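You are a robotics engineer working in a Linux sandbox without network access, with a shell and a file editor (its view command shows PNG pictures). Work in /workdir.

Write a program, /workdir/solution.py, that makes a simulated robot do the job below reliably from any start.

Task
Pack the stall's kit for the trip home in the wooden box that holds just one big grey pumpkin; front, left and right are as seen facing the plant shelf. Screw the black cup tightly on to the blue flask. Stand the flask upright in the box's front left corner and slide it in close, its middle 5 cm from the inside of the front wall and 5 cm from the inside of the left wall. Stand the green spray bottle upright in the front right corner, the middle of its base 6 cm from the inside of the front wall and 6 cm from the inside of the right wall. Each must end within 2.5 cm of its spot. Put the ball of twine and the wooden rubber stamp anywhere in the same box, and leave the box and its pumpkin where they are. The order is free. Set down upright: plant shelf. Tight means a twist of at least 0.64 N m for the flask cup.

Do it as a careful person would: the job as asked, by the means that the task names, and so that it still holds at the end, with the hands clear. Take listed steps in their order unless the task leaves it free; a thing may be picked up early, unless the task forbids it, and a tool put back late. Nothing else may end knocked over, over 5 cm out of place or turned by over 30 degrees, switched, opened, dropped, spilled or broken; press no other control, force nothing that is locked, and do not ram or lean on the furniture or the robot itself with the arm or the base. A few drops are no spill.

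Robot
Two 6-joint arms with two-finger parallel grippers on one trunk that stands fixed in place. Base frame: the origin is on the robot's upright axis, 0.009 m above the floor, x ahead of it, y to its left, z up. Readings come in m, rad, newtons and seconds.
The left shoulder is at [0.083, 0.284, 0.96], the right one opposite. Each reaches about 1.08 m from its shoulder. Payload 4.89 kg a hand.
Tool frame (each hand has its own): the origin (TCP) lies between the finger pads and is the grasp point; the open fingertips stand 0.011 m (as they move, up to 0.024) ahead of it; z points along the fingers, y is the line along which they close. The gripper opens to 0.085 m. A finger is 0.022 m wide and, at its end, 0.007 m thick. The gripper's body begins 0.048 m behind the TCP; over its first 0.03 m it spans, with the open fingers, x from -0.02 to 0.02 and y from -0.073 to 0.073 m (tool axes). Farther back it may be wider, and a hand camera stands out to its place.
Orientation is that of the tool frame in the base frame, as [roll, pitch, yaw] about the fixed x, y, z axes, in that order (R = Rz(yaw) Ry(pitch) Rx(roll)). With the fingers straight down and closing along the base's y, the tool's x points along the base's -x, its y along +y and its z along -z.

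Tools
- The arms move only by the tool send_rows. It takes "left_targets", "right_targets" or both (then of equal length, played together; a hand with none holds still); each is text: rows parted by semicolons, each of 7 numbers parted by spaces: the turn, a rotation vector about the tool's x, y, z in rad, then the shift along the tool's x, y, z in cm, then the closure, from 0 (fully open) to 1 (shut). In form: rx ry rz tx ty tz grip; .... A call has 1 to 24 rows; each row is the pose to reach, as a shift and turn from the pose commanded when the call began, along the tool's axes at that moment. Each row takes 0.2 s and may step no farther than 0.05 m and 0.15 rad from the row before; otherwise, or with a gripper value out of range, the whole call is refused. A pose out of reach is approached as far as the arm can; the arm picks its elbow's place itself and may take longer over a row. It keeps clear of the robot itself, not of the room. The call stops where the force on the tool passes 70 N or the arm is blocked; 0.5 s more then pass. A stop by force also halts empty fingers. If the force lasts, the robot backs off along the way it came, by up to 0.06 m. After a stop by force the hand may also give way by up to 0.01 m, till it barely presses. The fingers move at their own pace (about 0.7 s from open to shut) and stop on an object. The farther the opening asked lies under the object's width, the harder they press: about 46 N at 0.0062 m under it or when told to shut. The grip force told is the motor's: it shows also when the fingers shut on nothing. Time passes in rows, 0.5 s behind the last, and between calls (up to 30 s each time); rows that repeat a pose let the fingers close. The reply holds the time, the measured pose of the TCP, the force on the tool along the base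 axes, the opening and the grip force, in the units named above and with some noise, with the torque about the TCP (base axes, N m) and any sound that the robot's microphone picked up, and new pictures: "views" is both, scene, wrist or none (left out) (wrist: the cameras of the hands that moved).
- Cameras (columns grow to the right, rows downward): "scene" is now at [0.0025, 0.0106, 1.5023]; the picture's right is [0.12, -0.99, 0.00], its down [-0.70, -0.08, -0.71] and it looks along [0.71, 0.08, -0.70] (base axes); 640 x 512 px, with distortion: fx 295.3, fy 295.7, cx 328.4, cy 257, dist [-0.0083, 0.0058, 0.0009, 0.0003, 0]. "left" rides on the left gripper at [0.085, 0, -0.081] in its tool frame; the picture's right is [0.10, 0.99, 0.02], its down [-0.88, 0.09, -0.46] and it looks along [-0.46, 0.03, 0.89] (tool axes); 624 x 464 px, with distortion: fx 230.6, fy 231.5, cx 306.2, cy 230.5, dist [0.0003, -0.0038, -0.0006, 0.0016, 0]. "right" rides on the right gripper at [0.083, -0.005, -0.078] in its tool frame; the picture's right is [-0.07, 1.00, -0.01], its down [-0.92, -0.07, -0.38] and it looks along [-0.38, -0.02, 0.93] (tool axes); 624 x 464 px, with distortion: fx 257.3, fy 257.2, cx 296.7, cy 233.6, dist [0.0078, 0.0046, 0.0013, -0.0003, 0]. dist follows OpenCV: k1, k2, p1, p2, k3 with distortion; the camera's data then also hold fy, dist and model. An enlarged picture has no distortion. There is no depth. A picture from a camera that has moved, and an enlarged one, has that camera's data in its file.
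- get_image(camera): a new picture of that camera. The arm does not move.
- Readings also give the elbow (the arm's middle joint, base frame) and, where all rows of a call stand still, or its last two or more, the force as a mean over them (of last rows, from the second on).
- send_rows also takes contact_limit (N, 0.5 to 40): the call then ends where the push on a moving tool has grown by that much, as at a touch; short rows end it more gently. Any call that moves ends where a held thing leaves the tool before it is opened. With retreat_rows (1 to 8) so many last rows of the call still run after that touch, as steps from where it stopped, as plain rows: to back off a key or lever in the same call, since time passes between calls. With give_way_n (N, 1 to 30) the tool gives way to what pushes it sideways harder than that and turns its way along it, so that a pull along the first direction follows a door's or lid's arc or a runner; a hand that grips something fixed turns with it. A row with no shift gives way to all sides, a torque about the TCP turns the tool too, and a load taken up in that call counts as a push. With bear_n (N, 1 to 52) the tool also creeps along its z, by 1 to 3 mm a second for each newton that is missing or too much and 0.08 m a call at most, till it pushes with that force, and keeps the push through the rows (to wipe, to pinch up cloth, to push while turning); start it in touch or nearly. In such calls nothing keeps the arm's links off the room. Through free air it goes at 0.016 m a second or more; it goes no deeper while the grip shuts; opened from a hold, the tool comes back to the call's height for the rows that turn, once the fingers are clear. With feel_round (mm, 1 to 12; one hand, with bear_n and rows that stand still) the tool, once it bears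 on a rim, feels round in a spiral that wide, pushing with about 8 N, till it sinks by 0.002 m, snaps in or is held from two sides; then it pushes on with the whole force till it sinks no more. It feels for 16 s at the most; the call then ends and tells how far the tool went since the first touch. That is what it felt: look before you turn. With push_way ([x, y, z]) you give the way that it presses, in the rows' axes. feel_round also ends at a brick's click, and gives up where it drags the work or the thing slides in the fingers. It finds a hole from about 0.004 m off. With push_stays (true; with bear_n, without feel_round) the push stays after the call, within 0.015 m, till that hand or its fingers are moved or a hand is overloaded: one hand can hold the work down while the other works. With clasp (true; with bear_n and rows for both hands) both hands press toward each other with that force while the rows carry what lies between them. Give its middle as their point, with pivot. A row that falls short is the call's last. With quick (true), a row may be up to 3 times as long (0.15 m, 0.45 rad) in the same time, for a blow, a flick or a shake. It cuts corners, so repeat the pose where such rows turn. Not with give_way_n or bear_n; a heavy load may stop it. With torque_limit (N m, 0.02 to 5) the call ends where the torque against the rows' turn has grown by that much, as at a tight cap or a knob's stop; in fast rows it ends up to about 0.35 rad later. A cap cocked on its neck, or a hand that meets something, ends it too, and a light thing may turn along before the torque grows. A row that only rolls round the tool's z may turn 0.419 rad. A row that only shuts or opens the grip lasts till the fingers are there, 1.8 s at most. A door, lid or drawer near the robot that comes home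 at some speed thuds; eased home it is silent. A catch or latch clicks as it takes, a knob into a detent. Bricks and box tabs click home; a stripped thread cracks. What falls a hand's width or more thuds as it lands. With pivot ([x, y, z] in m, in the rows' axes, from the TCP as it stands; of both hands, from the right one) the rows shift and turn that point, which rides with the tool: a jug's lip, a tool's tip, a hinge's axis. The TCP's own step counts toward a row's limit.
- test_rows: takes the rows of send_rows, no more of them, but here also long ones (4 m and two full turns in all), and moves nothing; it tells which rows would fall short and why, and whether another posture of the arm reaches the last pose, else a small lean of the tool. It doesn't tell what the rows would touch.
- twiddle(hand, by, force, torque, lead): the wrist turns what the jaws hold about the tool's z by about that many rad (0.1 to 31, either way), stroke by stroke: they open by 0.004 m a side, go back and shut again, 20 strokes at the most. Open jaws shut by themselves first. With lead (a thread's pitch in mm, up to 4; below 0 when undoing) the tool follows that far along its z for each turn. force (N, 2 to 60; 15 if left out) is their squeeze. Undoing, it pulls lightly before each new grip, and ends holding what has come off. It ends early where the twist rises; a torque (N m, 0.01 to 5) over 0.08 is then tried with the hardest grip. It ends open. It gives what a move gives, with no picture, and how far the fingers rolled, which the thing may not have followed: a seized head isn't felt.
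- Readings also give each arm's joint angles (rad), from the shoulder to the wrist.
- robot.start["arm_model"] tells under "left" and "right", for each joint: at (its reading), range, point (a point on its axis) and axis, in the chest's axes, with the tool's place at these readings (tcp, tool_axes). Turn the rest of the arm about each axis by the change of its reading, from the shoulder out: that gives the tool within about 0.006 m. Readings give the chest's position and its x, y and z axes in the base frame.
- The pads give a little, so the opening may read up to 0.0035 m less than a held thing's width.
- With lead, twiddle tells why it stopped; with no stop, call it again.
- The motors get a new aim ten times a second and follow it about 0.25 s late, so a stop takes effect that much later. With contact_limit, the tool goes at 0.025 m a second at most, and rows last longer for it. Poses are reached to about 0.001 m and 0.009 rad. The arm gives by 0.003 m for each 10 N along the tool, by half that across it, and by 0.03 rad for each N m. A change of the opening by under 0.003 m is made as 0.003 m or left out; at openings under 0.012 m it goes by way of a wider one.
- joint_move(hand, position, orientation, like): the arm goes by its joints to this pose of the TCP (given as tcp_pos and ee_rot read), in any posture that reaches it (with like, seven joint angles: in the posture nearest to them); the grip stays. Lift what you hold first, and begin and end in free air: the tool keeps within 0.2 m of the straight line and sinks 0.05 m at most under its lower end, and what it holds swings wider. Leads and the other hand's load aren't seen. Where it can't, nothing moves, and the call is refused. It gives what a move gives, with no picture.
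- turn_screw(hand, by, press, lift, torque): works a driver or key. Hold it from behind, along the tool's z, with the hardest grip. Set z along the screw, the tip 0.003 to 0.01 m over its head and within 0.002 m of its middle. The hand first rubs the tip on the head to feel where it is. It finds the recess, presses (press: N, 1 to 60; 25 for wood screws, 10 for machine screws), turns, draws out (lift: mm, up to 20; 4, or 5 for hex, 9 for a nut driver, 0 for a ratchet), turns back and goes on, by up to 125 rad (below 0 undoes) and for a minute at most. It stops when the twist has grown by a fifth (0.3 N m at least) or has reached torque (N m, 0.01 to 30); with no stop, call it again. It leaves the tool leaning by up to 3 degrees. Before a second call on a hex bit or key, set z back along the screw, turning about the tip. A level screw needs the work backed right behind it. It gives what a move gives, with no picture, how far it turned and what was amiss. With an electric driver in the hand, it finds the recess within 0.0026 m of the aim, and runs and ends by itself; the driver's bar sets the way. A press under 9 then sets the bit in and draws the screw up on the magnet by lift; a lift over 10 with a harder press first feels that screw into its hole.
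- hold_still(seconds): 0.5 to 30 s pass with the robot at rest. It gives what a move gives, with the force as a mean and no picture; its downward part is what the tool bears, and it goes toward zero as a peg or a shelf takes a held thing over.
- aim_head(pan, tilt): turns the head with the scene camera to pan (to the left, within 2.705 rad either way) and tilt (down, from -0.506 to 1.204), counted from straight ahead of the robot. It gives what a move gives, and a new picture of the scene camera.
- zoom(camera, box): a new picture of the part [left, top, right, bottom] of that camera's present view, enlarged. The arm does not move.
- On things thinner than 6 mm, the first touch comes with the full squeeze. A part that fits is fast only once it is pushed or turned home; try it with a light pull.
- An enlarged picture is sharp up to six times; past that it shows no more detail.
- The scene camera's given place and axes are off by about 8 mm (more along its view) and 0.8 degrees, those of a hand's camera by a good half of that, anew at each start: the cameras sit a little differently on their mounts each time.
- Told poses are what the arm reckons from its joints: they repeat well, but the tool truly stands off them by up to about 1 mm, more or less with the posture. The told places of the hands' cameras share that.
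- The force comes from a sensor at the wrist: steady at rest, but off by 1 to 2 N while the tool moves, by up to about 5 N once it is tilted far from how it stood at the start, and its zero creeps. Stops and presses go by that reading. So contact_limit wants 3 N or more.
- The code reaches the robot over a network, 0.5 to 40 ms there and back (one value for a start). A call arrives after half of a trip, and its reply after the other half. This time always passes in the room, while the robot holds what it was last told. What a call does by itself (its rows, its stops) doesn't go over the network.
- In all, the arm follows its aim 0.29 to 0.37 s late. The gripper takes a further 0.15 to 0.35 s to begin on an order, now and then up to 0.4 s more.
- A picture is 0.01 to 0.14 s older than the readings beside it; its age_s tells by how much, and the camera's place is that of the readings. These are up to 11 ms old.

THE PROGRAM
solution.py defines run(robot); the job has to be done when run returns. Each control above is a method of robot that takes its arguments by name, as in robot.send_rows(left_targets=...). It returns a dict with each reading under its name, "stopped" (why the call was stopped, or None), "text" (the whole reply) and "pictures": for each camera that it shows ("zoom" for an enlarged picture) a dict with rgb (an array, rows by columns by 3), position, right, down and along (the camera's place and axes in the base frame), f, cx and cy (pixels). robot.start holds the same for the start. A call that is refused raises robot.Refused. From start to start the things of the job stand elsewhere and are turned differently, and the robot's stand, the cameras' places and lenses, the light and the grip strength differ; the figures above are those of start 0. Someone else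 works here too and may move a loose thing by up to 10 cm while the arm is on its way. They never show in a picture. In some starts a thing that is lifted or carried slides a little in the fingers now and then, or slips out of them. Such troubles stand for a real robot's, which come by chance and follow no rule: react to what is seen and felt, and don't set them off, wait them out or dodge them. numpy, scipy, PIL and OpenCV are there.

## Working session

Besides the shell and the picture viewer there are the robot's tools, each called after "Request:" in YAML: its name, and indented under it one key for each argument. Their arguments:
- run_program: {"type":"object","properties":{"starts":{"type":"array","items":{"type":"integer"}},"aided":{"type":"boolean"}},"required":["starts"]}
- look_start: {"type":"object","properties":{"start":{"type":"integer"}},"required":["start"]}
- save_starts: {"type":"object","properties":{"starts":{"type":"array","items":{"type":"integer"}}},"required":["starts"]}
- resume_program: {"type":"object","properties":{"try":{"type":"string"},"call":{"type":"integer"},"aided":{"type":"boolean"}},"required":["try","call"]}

Start 0 reads:
time: 0.0
left_tcp_pos: [0.5813, 0.3724, 1.1606]
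left_ee_rot: [-3.142, 0.0, 3.142]
left_force: [0.0, 0.0, 0.0]
left_ft_torque: [0.0, 0.0, 0.0]
left_gripper_width: 0.0851
left_grip_force: 0.2
left_joint angles: [-0.168, 0.033, 0.0, 1.491, 1.525, 1.571, -0.168]
left_elbow: [0.0749, 0.4151, 1.3849]
right_tcp_pos: [0.4618, -0.1095, 1.18]
right_ee_rot: [3.141, 0.0, 3.14]
right_force: [0.0, 0.0, 0.0]
right_ft_torque: [0.0, 0.0, 0.0]
right_gripper_width: 0.0851
right_grip_force: 0.0
right_joint angles: [0.391, -0.002, 0.0, 1.478, 1.477, 1.571, 0.391]
right_elbow: [0.0571, -0.414, 1.3848]
chest position: [-0.0, 0.0001, 0.96]
chest axes: [[1.0, -0.0002, 0.0], [0.0002, 1.0, 0.0], [0.0, 0.0, 1.0]]
head pan, tilt: [0.119, 0.778]
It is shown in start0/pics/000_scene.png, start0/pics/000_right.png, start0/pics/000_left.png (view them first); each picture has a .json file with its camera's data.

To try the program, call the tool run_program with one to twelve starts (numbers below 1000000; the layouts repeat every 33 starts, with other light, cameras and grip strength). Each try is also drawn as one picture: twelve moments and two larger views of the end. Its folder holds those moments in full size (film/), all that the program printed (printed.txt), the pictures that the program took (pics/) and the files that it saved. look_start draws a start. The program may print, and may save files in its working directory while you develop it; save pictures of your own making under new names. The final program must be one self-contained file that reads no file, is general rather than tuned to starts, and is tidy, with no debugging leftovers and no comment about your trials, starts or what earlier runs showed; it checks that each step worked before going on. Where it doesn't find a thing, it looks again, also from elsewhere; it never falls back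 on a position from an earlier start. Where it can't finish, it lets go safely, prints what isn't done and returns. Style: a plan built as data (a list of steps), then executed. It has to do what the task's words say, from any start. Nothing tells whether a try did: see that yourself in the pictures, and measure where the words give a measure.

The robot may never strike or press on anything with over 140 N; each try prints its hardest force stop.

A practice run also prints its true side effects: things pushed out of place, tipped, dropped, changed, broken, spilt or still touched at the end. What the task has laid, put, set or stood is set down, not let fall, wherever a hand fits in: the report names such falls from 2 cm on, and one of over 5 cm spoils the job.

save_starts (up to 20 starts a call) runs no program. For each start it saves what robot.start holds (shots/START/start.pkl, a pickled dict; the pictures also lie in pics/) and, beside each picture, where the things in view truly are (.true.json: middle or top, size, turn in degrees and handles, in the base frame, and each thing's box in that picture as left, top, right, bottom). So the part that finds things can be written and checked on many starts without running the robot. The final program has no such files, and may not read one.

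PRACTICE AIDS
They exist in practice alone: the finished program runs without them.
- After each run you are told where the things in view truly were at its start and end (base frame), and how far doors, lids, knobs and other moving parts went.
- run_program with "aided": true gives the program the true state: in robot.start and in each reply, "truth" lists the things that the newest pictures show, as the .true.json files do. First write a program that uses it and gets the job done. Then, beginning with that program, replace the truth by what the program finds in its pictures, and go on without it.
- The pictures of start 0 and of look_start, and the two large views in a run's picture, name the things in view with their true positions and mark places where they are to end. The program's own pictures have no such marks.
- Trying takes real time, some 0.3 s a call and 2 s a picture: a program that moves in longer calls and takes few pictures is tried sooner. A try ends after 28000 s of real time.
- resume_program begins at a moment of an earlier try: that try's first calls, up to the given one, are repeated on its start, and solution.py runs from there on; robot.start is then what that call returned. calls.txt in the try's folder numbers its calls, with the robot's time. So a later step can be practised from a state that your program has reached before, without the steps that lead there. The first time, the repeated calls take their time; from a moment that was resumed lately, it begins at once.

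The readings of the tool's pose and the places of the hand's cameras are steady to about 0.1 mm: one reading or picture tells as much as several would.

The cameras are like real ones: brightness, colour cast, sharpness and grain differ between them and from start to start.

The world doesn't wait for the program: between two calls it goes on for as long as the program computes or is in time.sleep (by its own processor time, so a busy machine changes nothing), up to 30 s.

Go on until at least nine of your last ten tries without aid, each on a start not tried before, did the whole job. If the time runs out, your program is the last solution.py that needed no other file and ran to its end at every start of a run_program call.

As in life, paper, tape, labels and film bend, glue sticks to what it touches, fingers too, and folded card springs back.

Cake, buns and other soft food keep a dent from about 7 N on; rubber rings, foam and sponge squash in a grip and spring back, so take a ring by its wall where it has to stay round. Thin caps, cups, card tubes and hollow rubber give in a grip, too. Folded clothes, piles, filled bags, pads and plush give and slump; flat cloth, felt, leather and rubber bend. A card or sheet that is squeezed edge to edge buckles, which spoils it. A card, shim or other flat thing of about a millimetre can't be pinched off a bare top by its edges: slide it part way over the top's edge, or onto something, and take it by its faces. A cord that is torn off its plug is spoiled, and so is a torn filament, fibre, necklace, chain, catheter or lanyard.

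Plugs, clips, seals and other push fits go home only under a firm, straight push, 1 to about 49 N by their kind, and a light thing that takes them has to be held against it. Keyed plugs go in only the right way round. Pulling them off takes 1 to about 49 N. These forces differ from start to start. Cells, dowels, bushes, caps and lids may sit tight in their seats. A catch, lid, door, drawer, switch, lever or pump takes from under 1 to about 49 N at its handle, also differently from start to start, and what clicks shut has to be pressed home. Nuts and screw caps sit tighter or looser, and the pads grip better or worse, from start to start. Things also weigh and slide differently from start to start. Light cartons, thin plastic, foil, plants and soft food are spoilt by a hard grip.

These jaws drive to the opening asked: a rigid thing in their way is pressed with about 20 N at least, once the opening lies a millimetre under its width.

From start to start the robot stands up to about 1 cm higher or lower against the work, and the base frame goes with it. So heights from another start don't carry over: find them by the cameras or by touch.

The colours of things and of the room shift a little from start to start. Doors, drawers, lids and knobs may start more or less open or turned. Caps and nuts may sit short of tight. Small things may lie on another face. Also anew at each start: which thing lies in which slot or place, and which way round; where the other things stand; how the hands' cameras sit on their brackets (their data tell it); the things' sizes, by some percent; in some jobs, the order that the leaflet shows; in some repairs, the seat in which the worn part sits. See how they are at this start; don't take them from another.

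```bash
cd /workdir; ls -laR . | head -50; cat start0/pics/*.json; nproc; free -g; python3 -c "import cv2, scipy, numpy; print(cv2.__version__, scipy.__version__, numpy.__version__)"; python3 --version; pip list 2>/dev/null
```

```text
.:
total 16
drwxr-xr-x  4 agent agent 4096 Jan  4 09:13 .
drwxr-xr-x 22 root  root  4096 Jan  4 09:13 ..
drwxr-xr-x  2 agent agent 4096 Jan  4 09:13 pics
drwxr-xr-x  3 agent agent 4096 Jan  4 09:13 start0

./pics:
total 8
drwxr-xr-x 2 agent agent 4096 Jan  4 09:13 .
drwxr-xr-x 4 agent agent 4096 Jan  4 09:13 ..

./start0:
total 12
drwxr-xr-x 3 agent agent 4096 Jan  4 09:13 .
drwxr-xr-x 4 agent agent 4096 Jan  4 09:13 ..
drwxr-xr-x 2 agent agent 4096 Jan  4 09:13 pics

./start0/pics:
total 1452
drwxr-xr-x 2 agent agent   4096 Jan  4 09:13 .
drwxr-xr-x 3 agent agent   4096 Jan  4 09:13 ..
-rw-r--r-- 1 agent agent    277 Jan  1  1970 000_left.json
-rw-r--r-- 1 agent agent 472361 Jan  1  1970 000_left.png
-rw-r--r-- 1 agent agent    278 Jan  1  1970 000_right.json
-rw-r--r-- 1 agent agent 430824 Jan  1  1970 000_right.png
-rw-r--r-- 1 agent agent    276 Jan  1  1970 000_scene.json
-rw-r--r-- 1 agent agent 556450 Jan  1  1970 000_scene.png
{"position": [0.4963, 0.3713, 1.2426], "right": [-0.0978, 0.995, -0.0161], "down": [0.8823, 0.0942, 0.4612], "along": [0.4605, 0.0309, -0.8871], "f": 230.6, "cx": 306.2, "cy": 230.5, "fy": 231.5, "dist": [0.0003, -0.0038, -0.0006, 0.0016, 0], "model": "radial", "age_s": 0.105}{"position": [0.3796, -0.1145, 1.2586], "right": [0.0728, 0.9974, 0.0054], "down": [0.9233, -0.0694, 0.3777], "along": [0.3771, -0.0225, -0.9259], "f": 257.3, "cx": 296.7, "cy": 233.6, "fy": 257.2, "dist": [0.0078, 0.0046, 0.0013, -0.0003, 0], "model": "radial", "age_s": 0.093}{"position": [0.0025, 0.0106, 1.5023], "right": [0.1189, -0.9929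, 0.0], "down": [-0.6968, -0.0835, -0.7124], "along": [0.7073, 0.0847, -0.7018], "f": 295.3, "cx": 328.4, "cy": 257.0, "fy": 295.7, "dist": [-0.0083, 0.0058, 0.0009, 0.0003, 0], "model": "radial", "age_s": 0.102}2
               total        used        free      shared  buff/cache   available
Mem:               3           0           3           0           0           3
Swap:              0           0           0
4.12.0 1.16.1 2.3.5
Python 3.13.15
```

View /workdir/start0/pics/000_scene.png

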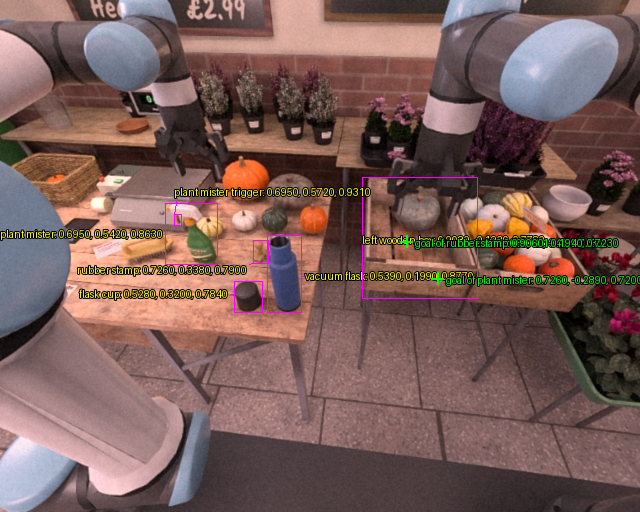

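View /workdir/start0/pics/000_right.png

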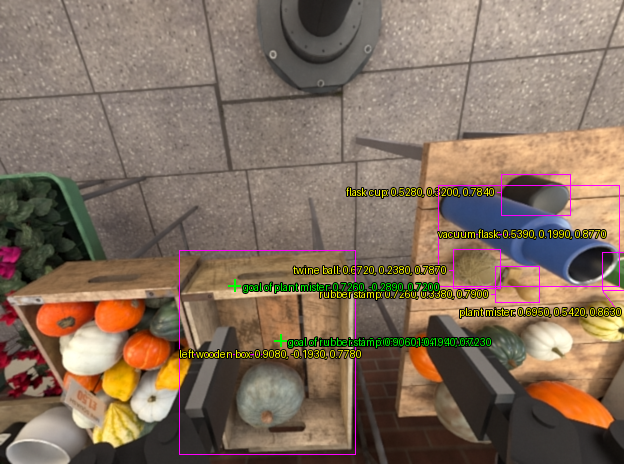

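View /workdir/start0/pics/000_left.png

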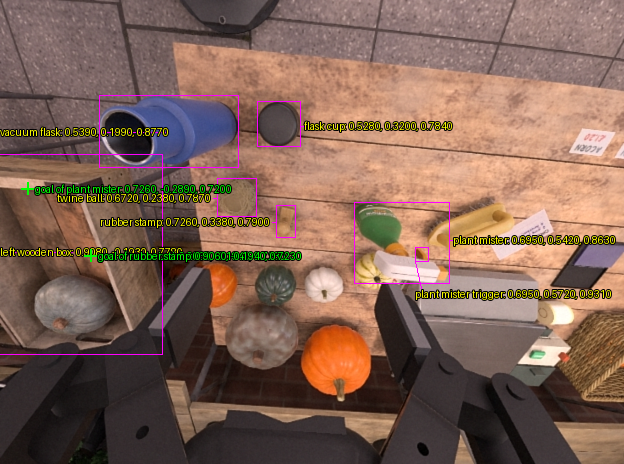

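Request:
save_starts:
  starts: [0,1,2,3,4,5,6,7,8,9,10,11,12,13,14,15,16,17,18,19]

```text
shots/0: start.pkl, pics/000_scene.true.json, pics/000_right.true.json, pics/000_left.true.json
shots/1: start.pkl, pics/000_scene.true.json, pics/000_right.true.json, pics/000_left.true.json
shots/2: start.pkl, pics/000_scene.true.json, pics/000_right.true.json, pics/000_left.true.json
shots/3: start.pkl, pics/000_scene.true.json, pics/000_right.true.json, pics/000_left.true.json
shots/4: start.pkl, pics/000_scene.true.json, pics/000_right.true.json, pics/000_left.true.json
shots/5: start.pkl, pics/000_scene.true.json, pics/000_right.true.json, pics/000_left.true.json
shots/6: start.pkl, pics/000_scene.true.json, pics/000_right.true.json, pics/000_left.true.json
shots/7: start.pkl, pics/000_scene.true.json, pics/000_right.true.json, pics/000_left.true.json
shots/8: start.pkl, pics/000_scene.true.json, pics/000_right.true.json, pics/000_left.true.json
shots/9: start.pkl, pics/000_scene.true.json, pics/000_right.true.json, pics/000_left.true.json
shots/10: start.pkl, pics/000_scene.true.json, pics/000_right.true.json, pics/000_left.true.json
shots/11: start.pkl, pics/000_scene.true.json, pics/000_right.true.json, pics/000_left.true.json
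shots/12: start.pkl, pics/000_scene.true.json, pics/000_right.true.json, pics/000_left.true.json
shots/13: start.pkl, pics/000_scene.true.json, pics/000_right.true.json, pics/000_left.true.json
shots/14: start.pkl, pics/000_scene.true.json, pics/000_right.true.json, pics/000_left.true.json
shots/15: start.pkl, pics/000_scene.true.json, pics/000_right.true.json, pics/000_left.true.json
shots/16: start.pkl, pics/000_scene.true.json, pics/000_right.true.json, pics/000_left.true.json
shots/17: start.pkl, pics/000_scene.true.json, pics/000_right.true.json, pics/000_left.true.json
shots/18: start.pkl, pics/000_scene.true.json, pics/000_right.true.json, pics/000_left.true.json
shots/19: start.pkl, pics/000_scene.true.json, pics/000_right.true.json, pics/000_left.true.json
```

Request:
save_starts:
  starts: [20,21,22,23,24,25,26,27,28,29,30,31,32]

```text
shots/20: start.pkl, pics/000_scene.true.json, pics/000_right.true.json, pics/000_left.true.json
shots/21: start.pkl, pics/000_scene.true.json, pics/000_right.true.json, pics/000_left.true.json
shots/22: start.pkl, pics/000_scene.true.json, pics/000_right.true.json, pics/000_left.true.json
shots/23: start.pkl, pics/000_scene.true.json, pics/000_right.true.json, pics/000_left.true.json
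shots/24: start.pkl, pics/000_scene.true.json, pics/000_right.true.json, pics/000_left.true.json
shots/25: start.pkl, pics/000_scene.true.json, pics/000_right.true.json, pics/000_left.true.json
shots/26: start.pkl, pics/000_scene.true.json, pics/000_right.true.json, pics/000_left.true.json
shots/27: start.pkl, pics/000_scene.true.json, pics/000_right.true.json, pics/000_left.true.json
shots/28: start.pkl, pics/000_scene.true.json, pics/000_right.true.json, pics/000_left.true.json
shots/29: start.pkl, pics/000_scene.true.json, pics/000_right.true.json, pics/000_left.true.json
shots/30: start.pkl, pics/000_scene.true.json, pics/000_right.true.json, pics/000_left.true.json
shots/31: start.pkl, pics/000_scene.true.json, pics/000_right.true.json, pics/000_left.true.json
shots/32: start.pkl, pics/000_scene.true.json, pics/000_right.true.json, pics/000_left.true.json
```

```bash
cd /workdir; ls shots/0 shots/0/pics; for f in shots/0/pics/*.true.json; do echo $f; cat $f; echo; done; python3 -c "
import pickle,pprint
d=pickle.load(open('shots/0/start.pkl','rb'))
for k,v in d.items():
    if k=='pictures':
        for c,p in v.items():
            print(c,{a:(b if a!='rgb' else (b.shape,b.dtype)) for a,b in p.items()})
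    else: print(k,':',repr(v))
"
```

```text
shots/0:
pics
start.pkl

shots/0/pics:
000_left.json
000_left.png
000_left.true.json
000_right.json
000_right.png
000_right.true.json
000_scene.json
000_scene.png
000_scene.true.json
shots/0/pics/000_left.true.json
{"time_s": 0.0, "things": [{"name": "flask cup", "centre": [0.528, 0.32, 0.784], "size": [0.074, 0.072, 0.066], "yaw": -90.0, "tilt": 0, "foot_top_z": [0.751, 0.817], "box": [257, 101, 300, 146]}, {"name": "vacuum flask", "centre": [0.539, 0.199, 0.877], "size": [0.076, 0.076, 0.253], "yaw": -154.0, "tilt": 0, "foot_top_z": [0.751, 1.004], "box": [99, 95, 238, 167]}, {"name": "left wooden box", "top": [0.906, -0.194, 0.72], "size": [0.287, 0.45], "yaw": -90.0}, {"name": "plant mister", "centre": [0.695, 0.542, 0.863], "size": [0.099, 0.052, 0.225], "yaw": -90.0, "tilt": 0, "foot_top_z": [0.751, 0.976], "box": [354, 202, 449, 283]}, {"name": "twine ball", "centre": [0.672, 0.238, 0.787], "size": [0.077, 0.077, 0.073], "yaw": 45.0, "tilt": 0, "foot_top_z": [0.751, 0.824], "box": [217, 178, 256, 216]}, {"name": "left wooden box", "centre": [0.908, -0.193, 0.778], "size": [0.331, 0.515, 0.134], "yaw": -90.0, "tilt": 0, "foot_top_z": [0.711, 0.845], "box": [-18, 154, 162, 354]}, {"name": "rubber stamp", "centre": [0.726, 0.338, 0.79], "size": [0.062, 0.032, 0.078], "yaw": -11.0, "tilt": 0, "foot_top_z": [0.751, 0.829], "handles": [[0.726, 0.338, 0.812]], "box": [276, 205, 295, 237]}, {"name": "plant mister trigger", "centre": [0.695, 0.572, 0.931], "handles": [[0.695, 0.579, 0.926]], "moves": "turns", "axis": [-1.0, 0.0, 0.0], "pivot": [0.695, 0.568, 0.954], "now": -0.0, "shut_open": [0.0, 20.0], "box": [415, 247, 428, 261]}]}
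shots/0/pics/000_right.true.json
{"time_s": 0.0, "things": [{"name": "flask cup", "centre": [0.528, 0.32, 0.784], "size": [0.074, 0.072, 0.066], "yaw": -90.0, "tilt": 0, "foot_top_z": [0.751, 0.817], "box": [501, 174, 570, 215]}, {"name": "vacuum flask", "centre": [0.539, 0.199, 0.877], "size": [0.076, 0.076, 0.253], "yaw": -154.0, "tilt": 0, "foot_top_z": [0.751, 1.004], "box": [438, 185, 619, 286]}, {"name": "left wooden box", "top": [0.906, -0.194, 0.72], "size": [0.287, 0.45], "yaw": -90.0}, {"name": "plant mister", "centre": [0.695, 0.542, 0.863], "size": [0.099, 0.052, 0.225], "yaw": -90.0, "tilt": 0, "foot_top_z": [0.751, 0.976], "box": [602, 252, 626, 290]}, {"name": "twine ball", "centre": [0.672, 0.238, 0.787], "size": [0.077, 0.077, 0.073], "yaw": 45.0, "tilt": 0, "foot_top_z": [0.751, 0.824], "box": [453, 249, 500, 288]}, {"name": "left wooden box", "centre": [0.908, -0.193, 0.778], "size": [0.331, 0.515, 0.134], "yaw": -90.0, "tilt": 0, "foot_top_z": [0.711, 0.845], "box": [179, 250, 355, 454]}, {"name": "rubber stamp", "centre": [0.726, 0.338, 0.79], "size": [0.062, 0.032, 0.078], "yaw": -11.0, "tilt": 0, "foot_top_z": [0.751, 0.829], "handles": [[0.726, 0.338, 0.812]], "box": [495, 266, 539, 302]}, {"name": "plant mister trigger", "centre": [0.695, 0.572, 0.931], "handles": [[0.695, 0.579, 0.926]], "moves": "turns", "axis": [-1.0, 0.0, 0.0], "pivot": [0.695, 0.568, 0.954], "now": -0.0, "shut_open": [0.0, 20.0]}]}
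shots/0/pics/000_scene.true.json
{"time_s": 0.0, "things": [{"name": "flask cup", "centre": [0.528, 0.32, 0.784], "size": [0.074, 0.072, 0.066], "yaw": -90.0, "tilt": 0, "foot_top_z": [0.751, 0.817], "box": [234, 281, 262, 312]}, {"name": "vacuum flask", "centre": [0.539, 0.199, 0.877], "size": [0.076, 0.076, 0.253], "yaw": -154.0, "tilt": 0, "foot_top_z": [0.751, 1.004], "box": [267, 235, 301, 312]}, {"name": "left wooden box", "top": [0.906, -0.194, 0.72], "size": [0.287, 0.45], "yaw": -90.0}, {"name": "plant mister", "centre": [0.695, 0.542, 0.863], "size": [0.099, 0.052, 0.225], "yaw": -90.0, "tilt": 0, "foot_top_z": [0.751, 0.976], "box": [165, 203, 217, 264]}, {"name": "twine ball", "centre": [0.672, 0.238, 0.787], "size": [0.077, 0.077, 0.073], "yaw": 45.0, "tilt": 0, "foot_top_z": [0.751, 0.824]}, {"name": "left wooden box", "centre": [0.908, -0.193, 0.778], "size": [0.331, 0.515, 0.134], "yaw": -90.0, "tilt": 0, "foot_top_z": [0.711, 0.845], "box": [362, 177, 477, 298]}, {"name": "rubber stamp", "centre": [0.726, 0.338, 0.79], "size": [0.062, 0.032, 0.078], "yaw": -11.0, "tilt": 0, "foot_top_z": [0.751, 0.829], "handles": [[0.726, 0.338, 0.812]], "box": [253, 240, 268, 263]}, {"name": "plant mister trigger", "centre": [0.695, 0.572, 0.931], "handles": [[0.695, 0.579, 0.926]], "moves": "turns", "axis": [-1.0, 0.0, 0.0], "pivot": [0.695, 0.568, 0.954], "now": -0.0, "shut_open": [0.0, 20.0], "box": [174, 214, 181, 225]}]}
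stopped : None
text : 'time: 0.0\nleft_tcp_pos: [0.5813, 0.3724, 1.1606]\nleft_ee_rot: [-3.142, 0.0, 3.142]\nleft_force: [0.0, 0.0, 0.0]\nleft_ft_torque: [0.0, 0.0, 0.0]\nleft_gripper_width: 0.0851\nleft_grip_force: 0.2\nleft_joint angles: [-0.168, 0.033, 0.0, 1.491, 1.525, 1.571, -0.168]\nleft_elbow: [0.0749, 0.4151, 1.3849]\nright_tcp_pos: [0.4618, -0.1095, 1.18]\nright_ee_rot: [3.141, 0.0, 3.14]\nright_force: [0.0, 0.0, 0.0]\nright_ft_torque: [0.0, 0.0, 0.0]\nright_gripper_width: 0.0851\nright_grip_force: 0.0\nright_joint angles: [0.391, -0.002, 0.0, 1.478, 1.477, 1.571, 0.391]\nright_elbow: [0.0571, -0.414, 1.3848]\nchest position: [-0.0, 0.0001, 0.96]\nchest axes: [[1.0, -0.0002, 0.0], [0.0002, 1.0, 0.0], [0.0, 0.0, 1.0]]\nhead pan, tilt: [0.119, 0.778]'
time : 0.0
left_tcp_pos : [0.5813, 0.3724, 1.1606]
left_ee_rot : [-3.142, 0.0, 3.142]
left_force : [0.0, 0.0, 0.0]
left_ft_torque : [0.0, 0.0, 0.0]
left_gripper_width : 0.0851
left_grip_force : 0.2
left_joint angles : [-0.168, 0.033, 0.0, 1.491, 1.525, 1.571, -0.168]
left_elbow : [0.0749, 0.4151, 1.3849]
right_tcp_pos : [0.4618, -0.1095, 1.18]
right_ee_rot : [3.141, 0.0, 3.14]
right_force : [0.0, 0.0, 0.0]
right_ft_torque : [0.0, 0.0, 0.0]
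right_gripper_width : 0.0851
right_grip_force : 0.0
right_joint angles : [0.391, -0.002, 0.0, 1.478, 1.477, 1.571, 0.391]
right_elbow : [0.0571, -0.414, 1.3848]
chest position : [-0.0, 0.0001, 0.96]
chest axes : [[1.0, -0.0002, 0.0], [0.0002, 1.0, 0.0], [0.0, 0.0, 1.0]]
head pan, tilt : [0.119, 0.778]
scene {'position': array([0.0025, 0.0106, 1.5023]), 'right': array([ 0.1189, -0.9929,  0.    ]), 'down': array([-0.6968, -0.0835, -0.7124]), 'along': array([ 0.7073,  0.0847, -0.7018]), 'f': 295.3, 'cx': 328.4, 'cy': 257.0, 'fy': 295.7, 'dist': array([-0.0083,  0.0058,  0.0009,  0.0003,  0.    ]), 'model': 'radial', 'age_s': 0.102, 'rgb': ((512, 640, 3), dtype('uint8'))}
right {'position': array([ 0.3796, -0.1145,  1.2586]), 'right': array([0.0728, 0.9974, 0.0054]), 'down': array([ 0.9233, -0.0694,  0.3777]), 'along': array([ 0.3771, -0.0225, -0.9259]), 'f': 257.3, 'cx': 296.7, 'cy': 233.6, 'fy': 257.2, 'dist': array([ 0.0078,  0.0046,  0.0013, -0.0003,  0.    ]), 'model': 'radial', 'age_s': 0.093, 'rgb': ((464, 624, 3), dtype('uint8'))}
left {'position': array([0.4963, 0.3713, 1.2426]), 'right': array([-0.0978,  0.995 , -0.0161]), 'down': array([0.8823, 0.0942, 0.4612]), 'along': array([ 0.4605,  0.0309, -0.8871]), 'f': 230.6, 'cx': 306.2, 'cy': 230.5, 'fy': 231.5, 'dist': array([ 0.0003, -0.0038, -0.0006,  0.0016,  0.    ]), 'model': 'radial', 'age_s': 0.105, 'rgb': ((464, 624, 3), dtype('uint8'))}
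arm_model : {'left': {'at': [-0.16773, 0.03386, 0.0, 1.49121, 1.52472, 1.57062, -0.16808], 'range': [[-2.96706, 2.96706], [-1.65806, 1.95477], [0.0, 0.0], [0.03491, 2.86234], [-1.15192, 4.76475], [-2.96706, 2.96706], [-3.05433, 3.05433]], 'point': [[0.06, 0.42, 0.0], [0.083, 0.2839, 0.0], [0.083, 0.2839, 0.0], [0.0753, 0.4155, 0.4248], [0.4614, 0.4809, 0.4427], [0.4826, 0.3557, 0.4427], [0.5812, 0.3723, 0.3427]], 'axis': [[0.0, 0.0, -1.0], [-0.167, 0.986, 0.0], [0.0, 0.0, 0.0], [-0.167, 0.986, 0.0], [0.167, -0.986, 0.0], [0.986, 0.167, -0.0003], [0.0002, 0.0002, 1.0]], 'slides': [False, False, False, False, False, False, False], 'tcp': [0.5812, 0.3723, 0.2006], 'tool_axes': [[-1.0, 0.0003, 0.0002], [0.0003, 1.0, -0.0002], [-0.0002, -0.0002, -1.0]]}, 'right': {'at': [0.3906, -0.00157, 0.0, 1.47777, 1.47655, 1.57045, 0.39148], 'range': [[-2.96706, 2.96706], [-1.65806, 1.95477], [0.0, 0.0], [0.03491, 2.86234], [-1.15192, 4.76475], [-2.96706, 2.96706], [-3.05433, 3.05433]], 'point': [[0.06, -0.42, 0.0], [0.0075, -0.2924, 0.0], [0.0075, -0.2924, 0.0], [0.0567, -0.4138, 0.425], [0.4176, -0.2652, 0.462], [0.3692, -0.1477, 0.462], [0.4617, -0.1096, 0.3621]], 'axis': [[0.0, 0.0, 1.0], [-0.3808, 0.9247, 0.0], [0.0, 0.0, 0.0], [-0.3808, 0.9247, 0.0], [0.3808, -0.9247, 0.0], [-0.9247, -0.3808, -0.0003], [0.0002, 0.0004, -1.0]], 'slides': [False, False, False, False, False, False, False], 'tcp': [0.4617, -0.1096, 0.22], 'tool_axes': [[-1.0, 0.0009, -0.0002], [0.0009, 1.0, 0.0004], [0.0002, 0.0004, -1.0]]}}
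```

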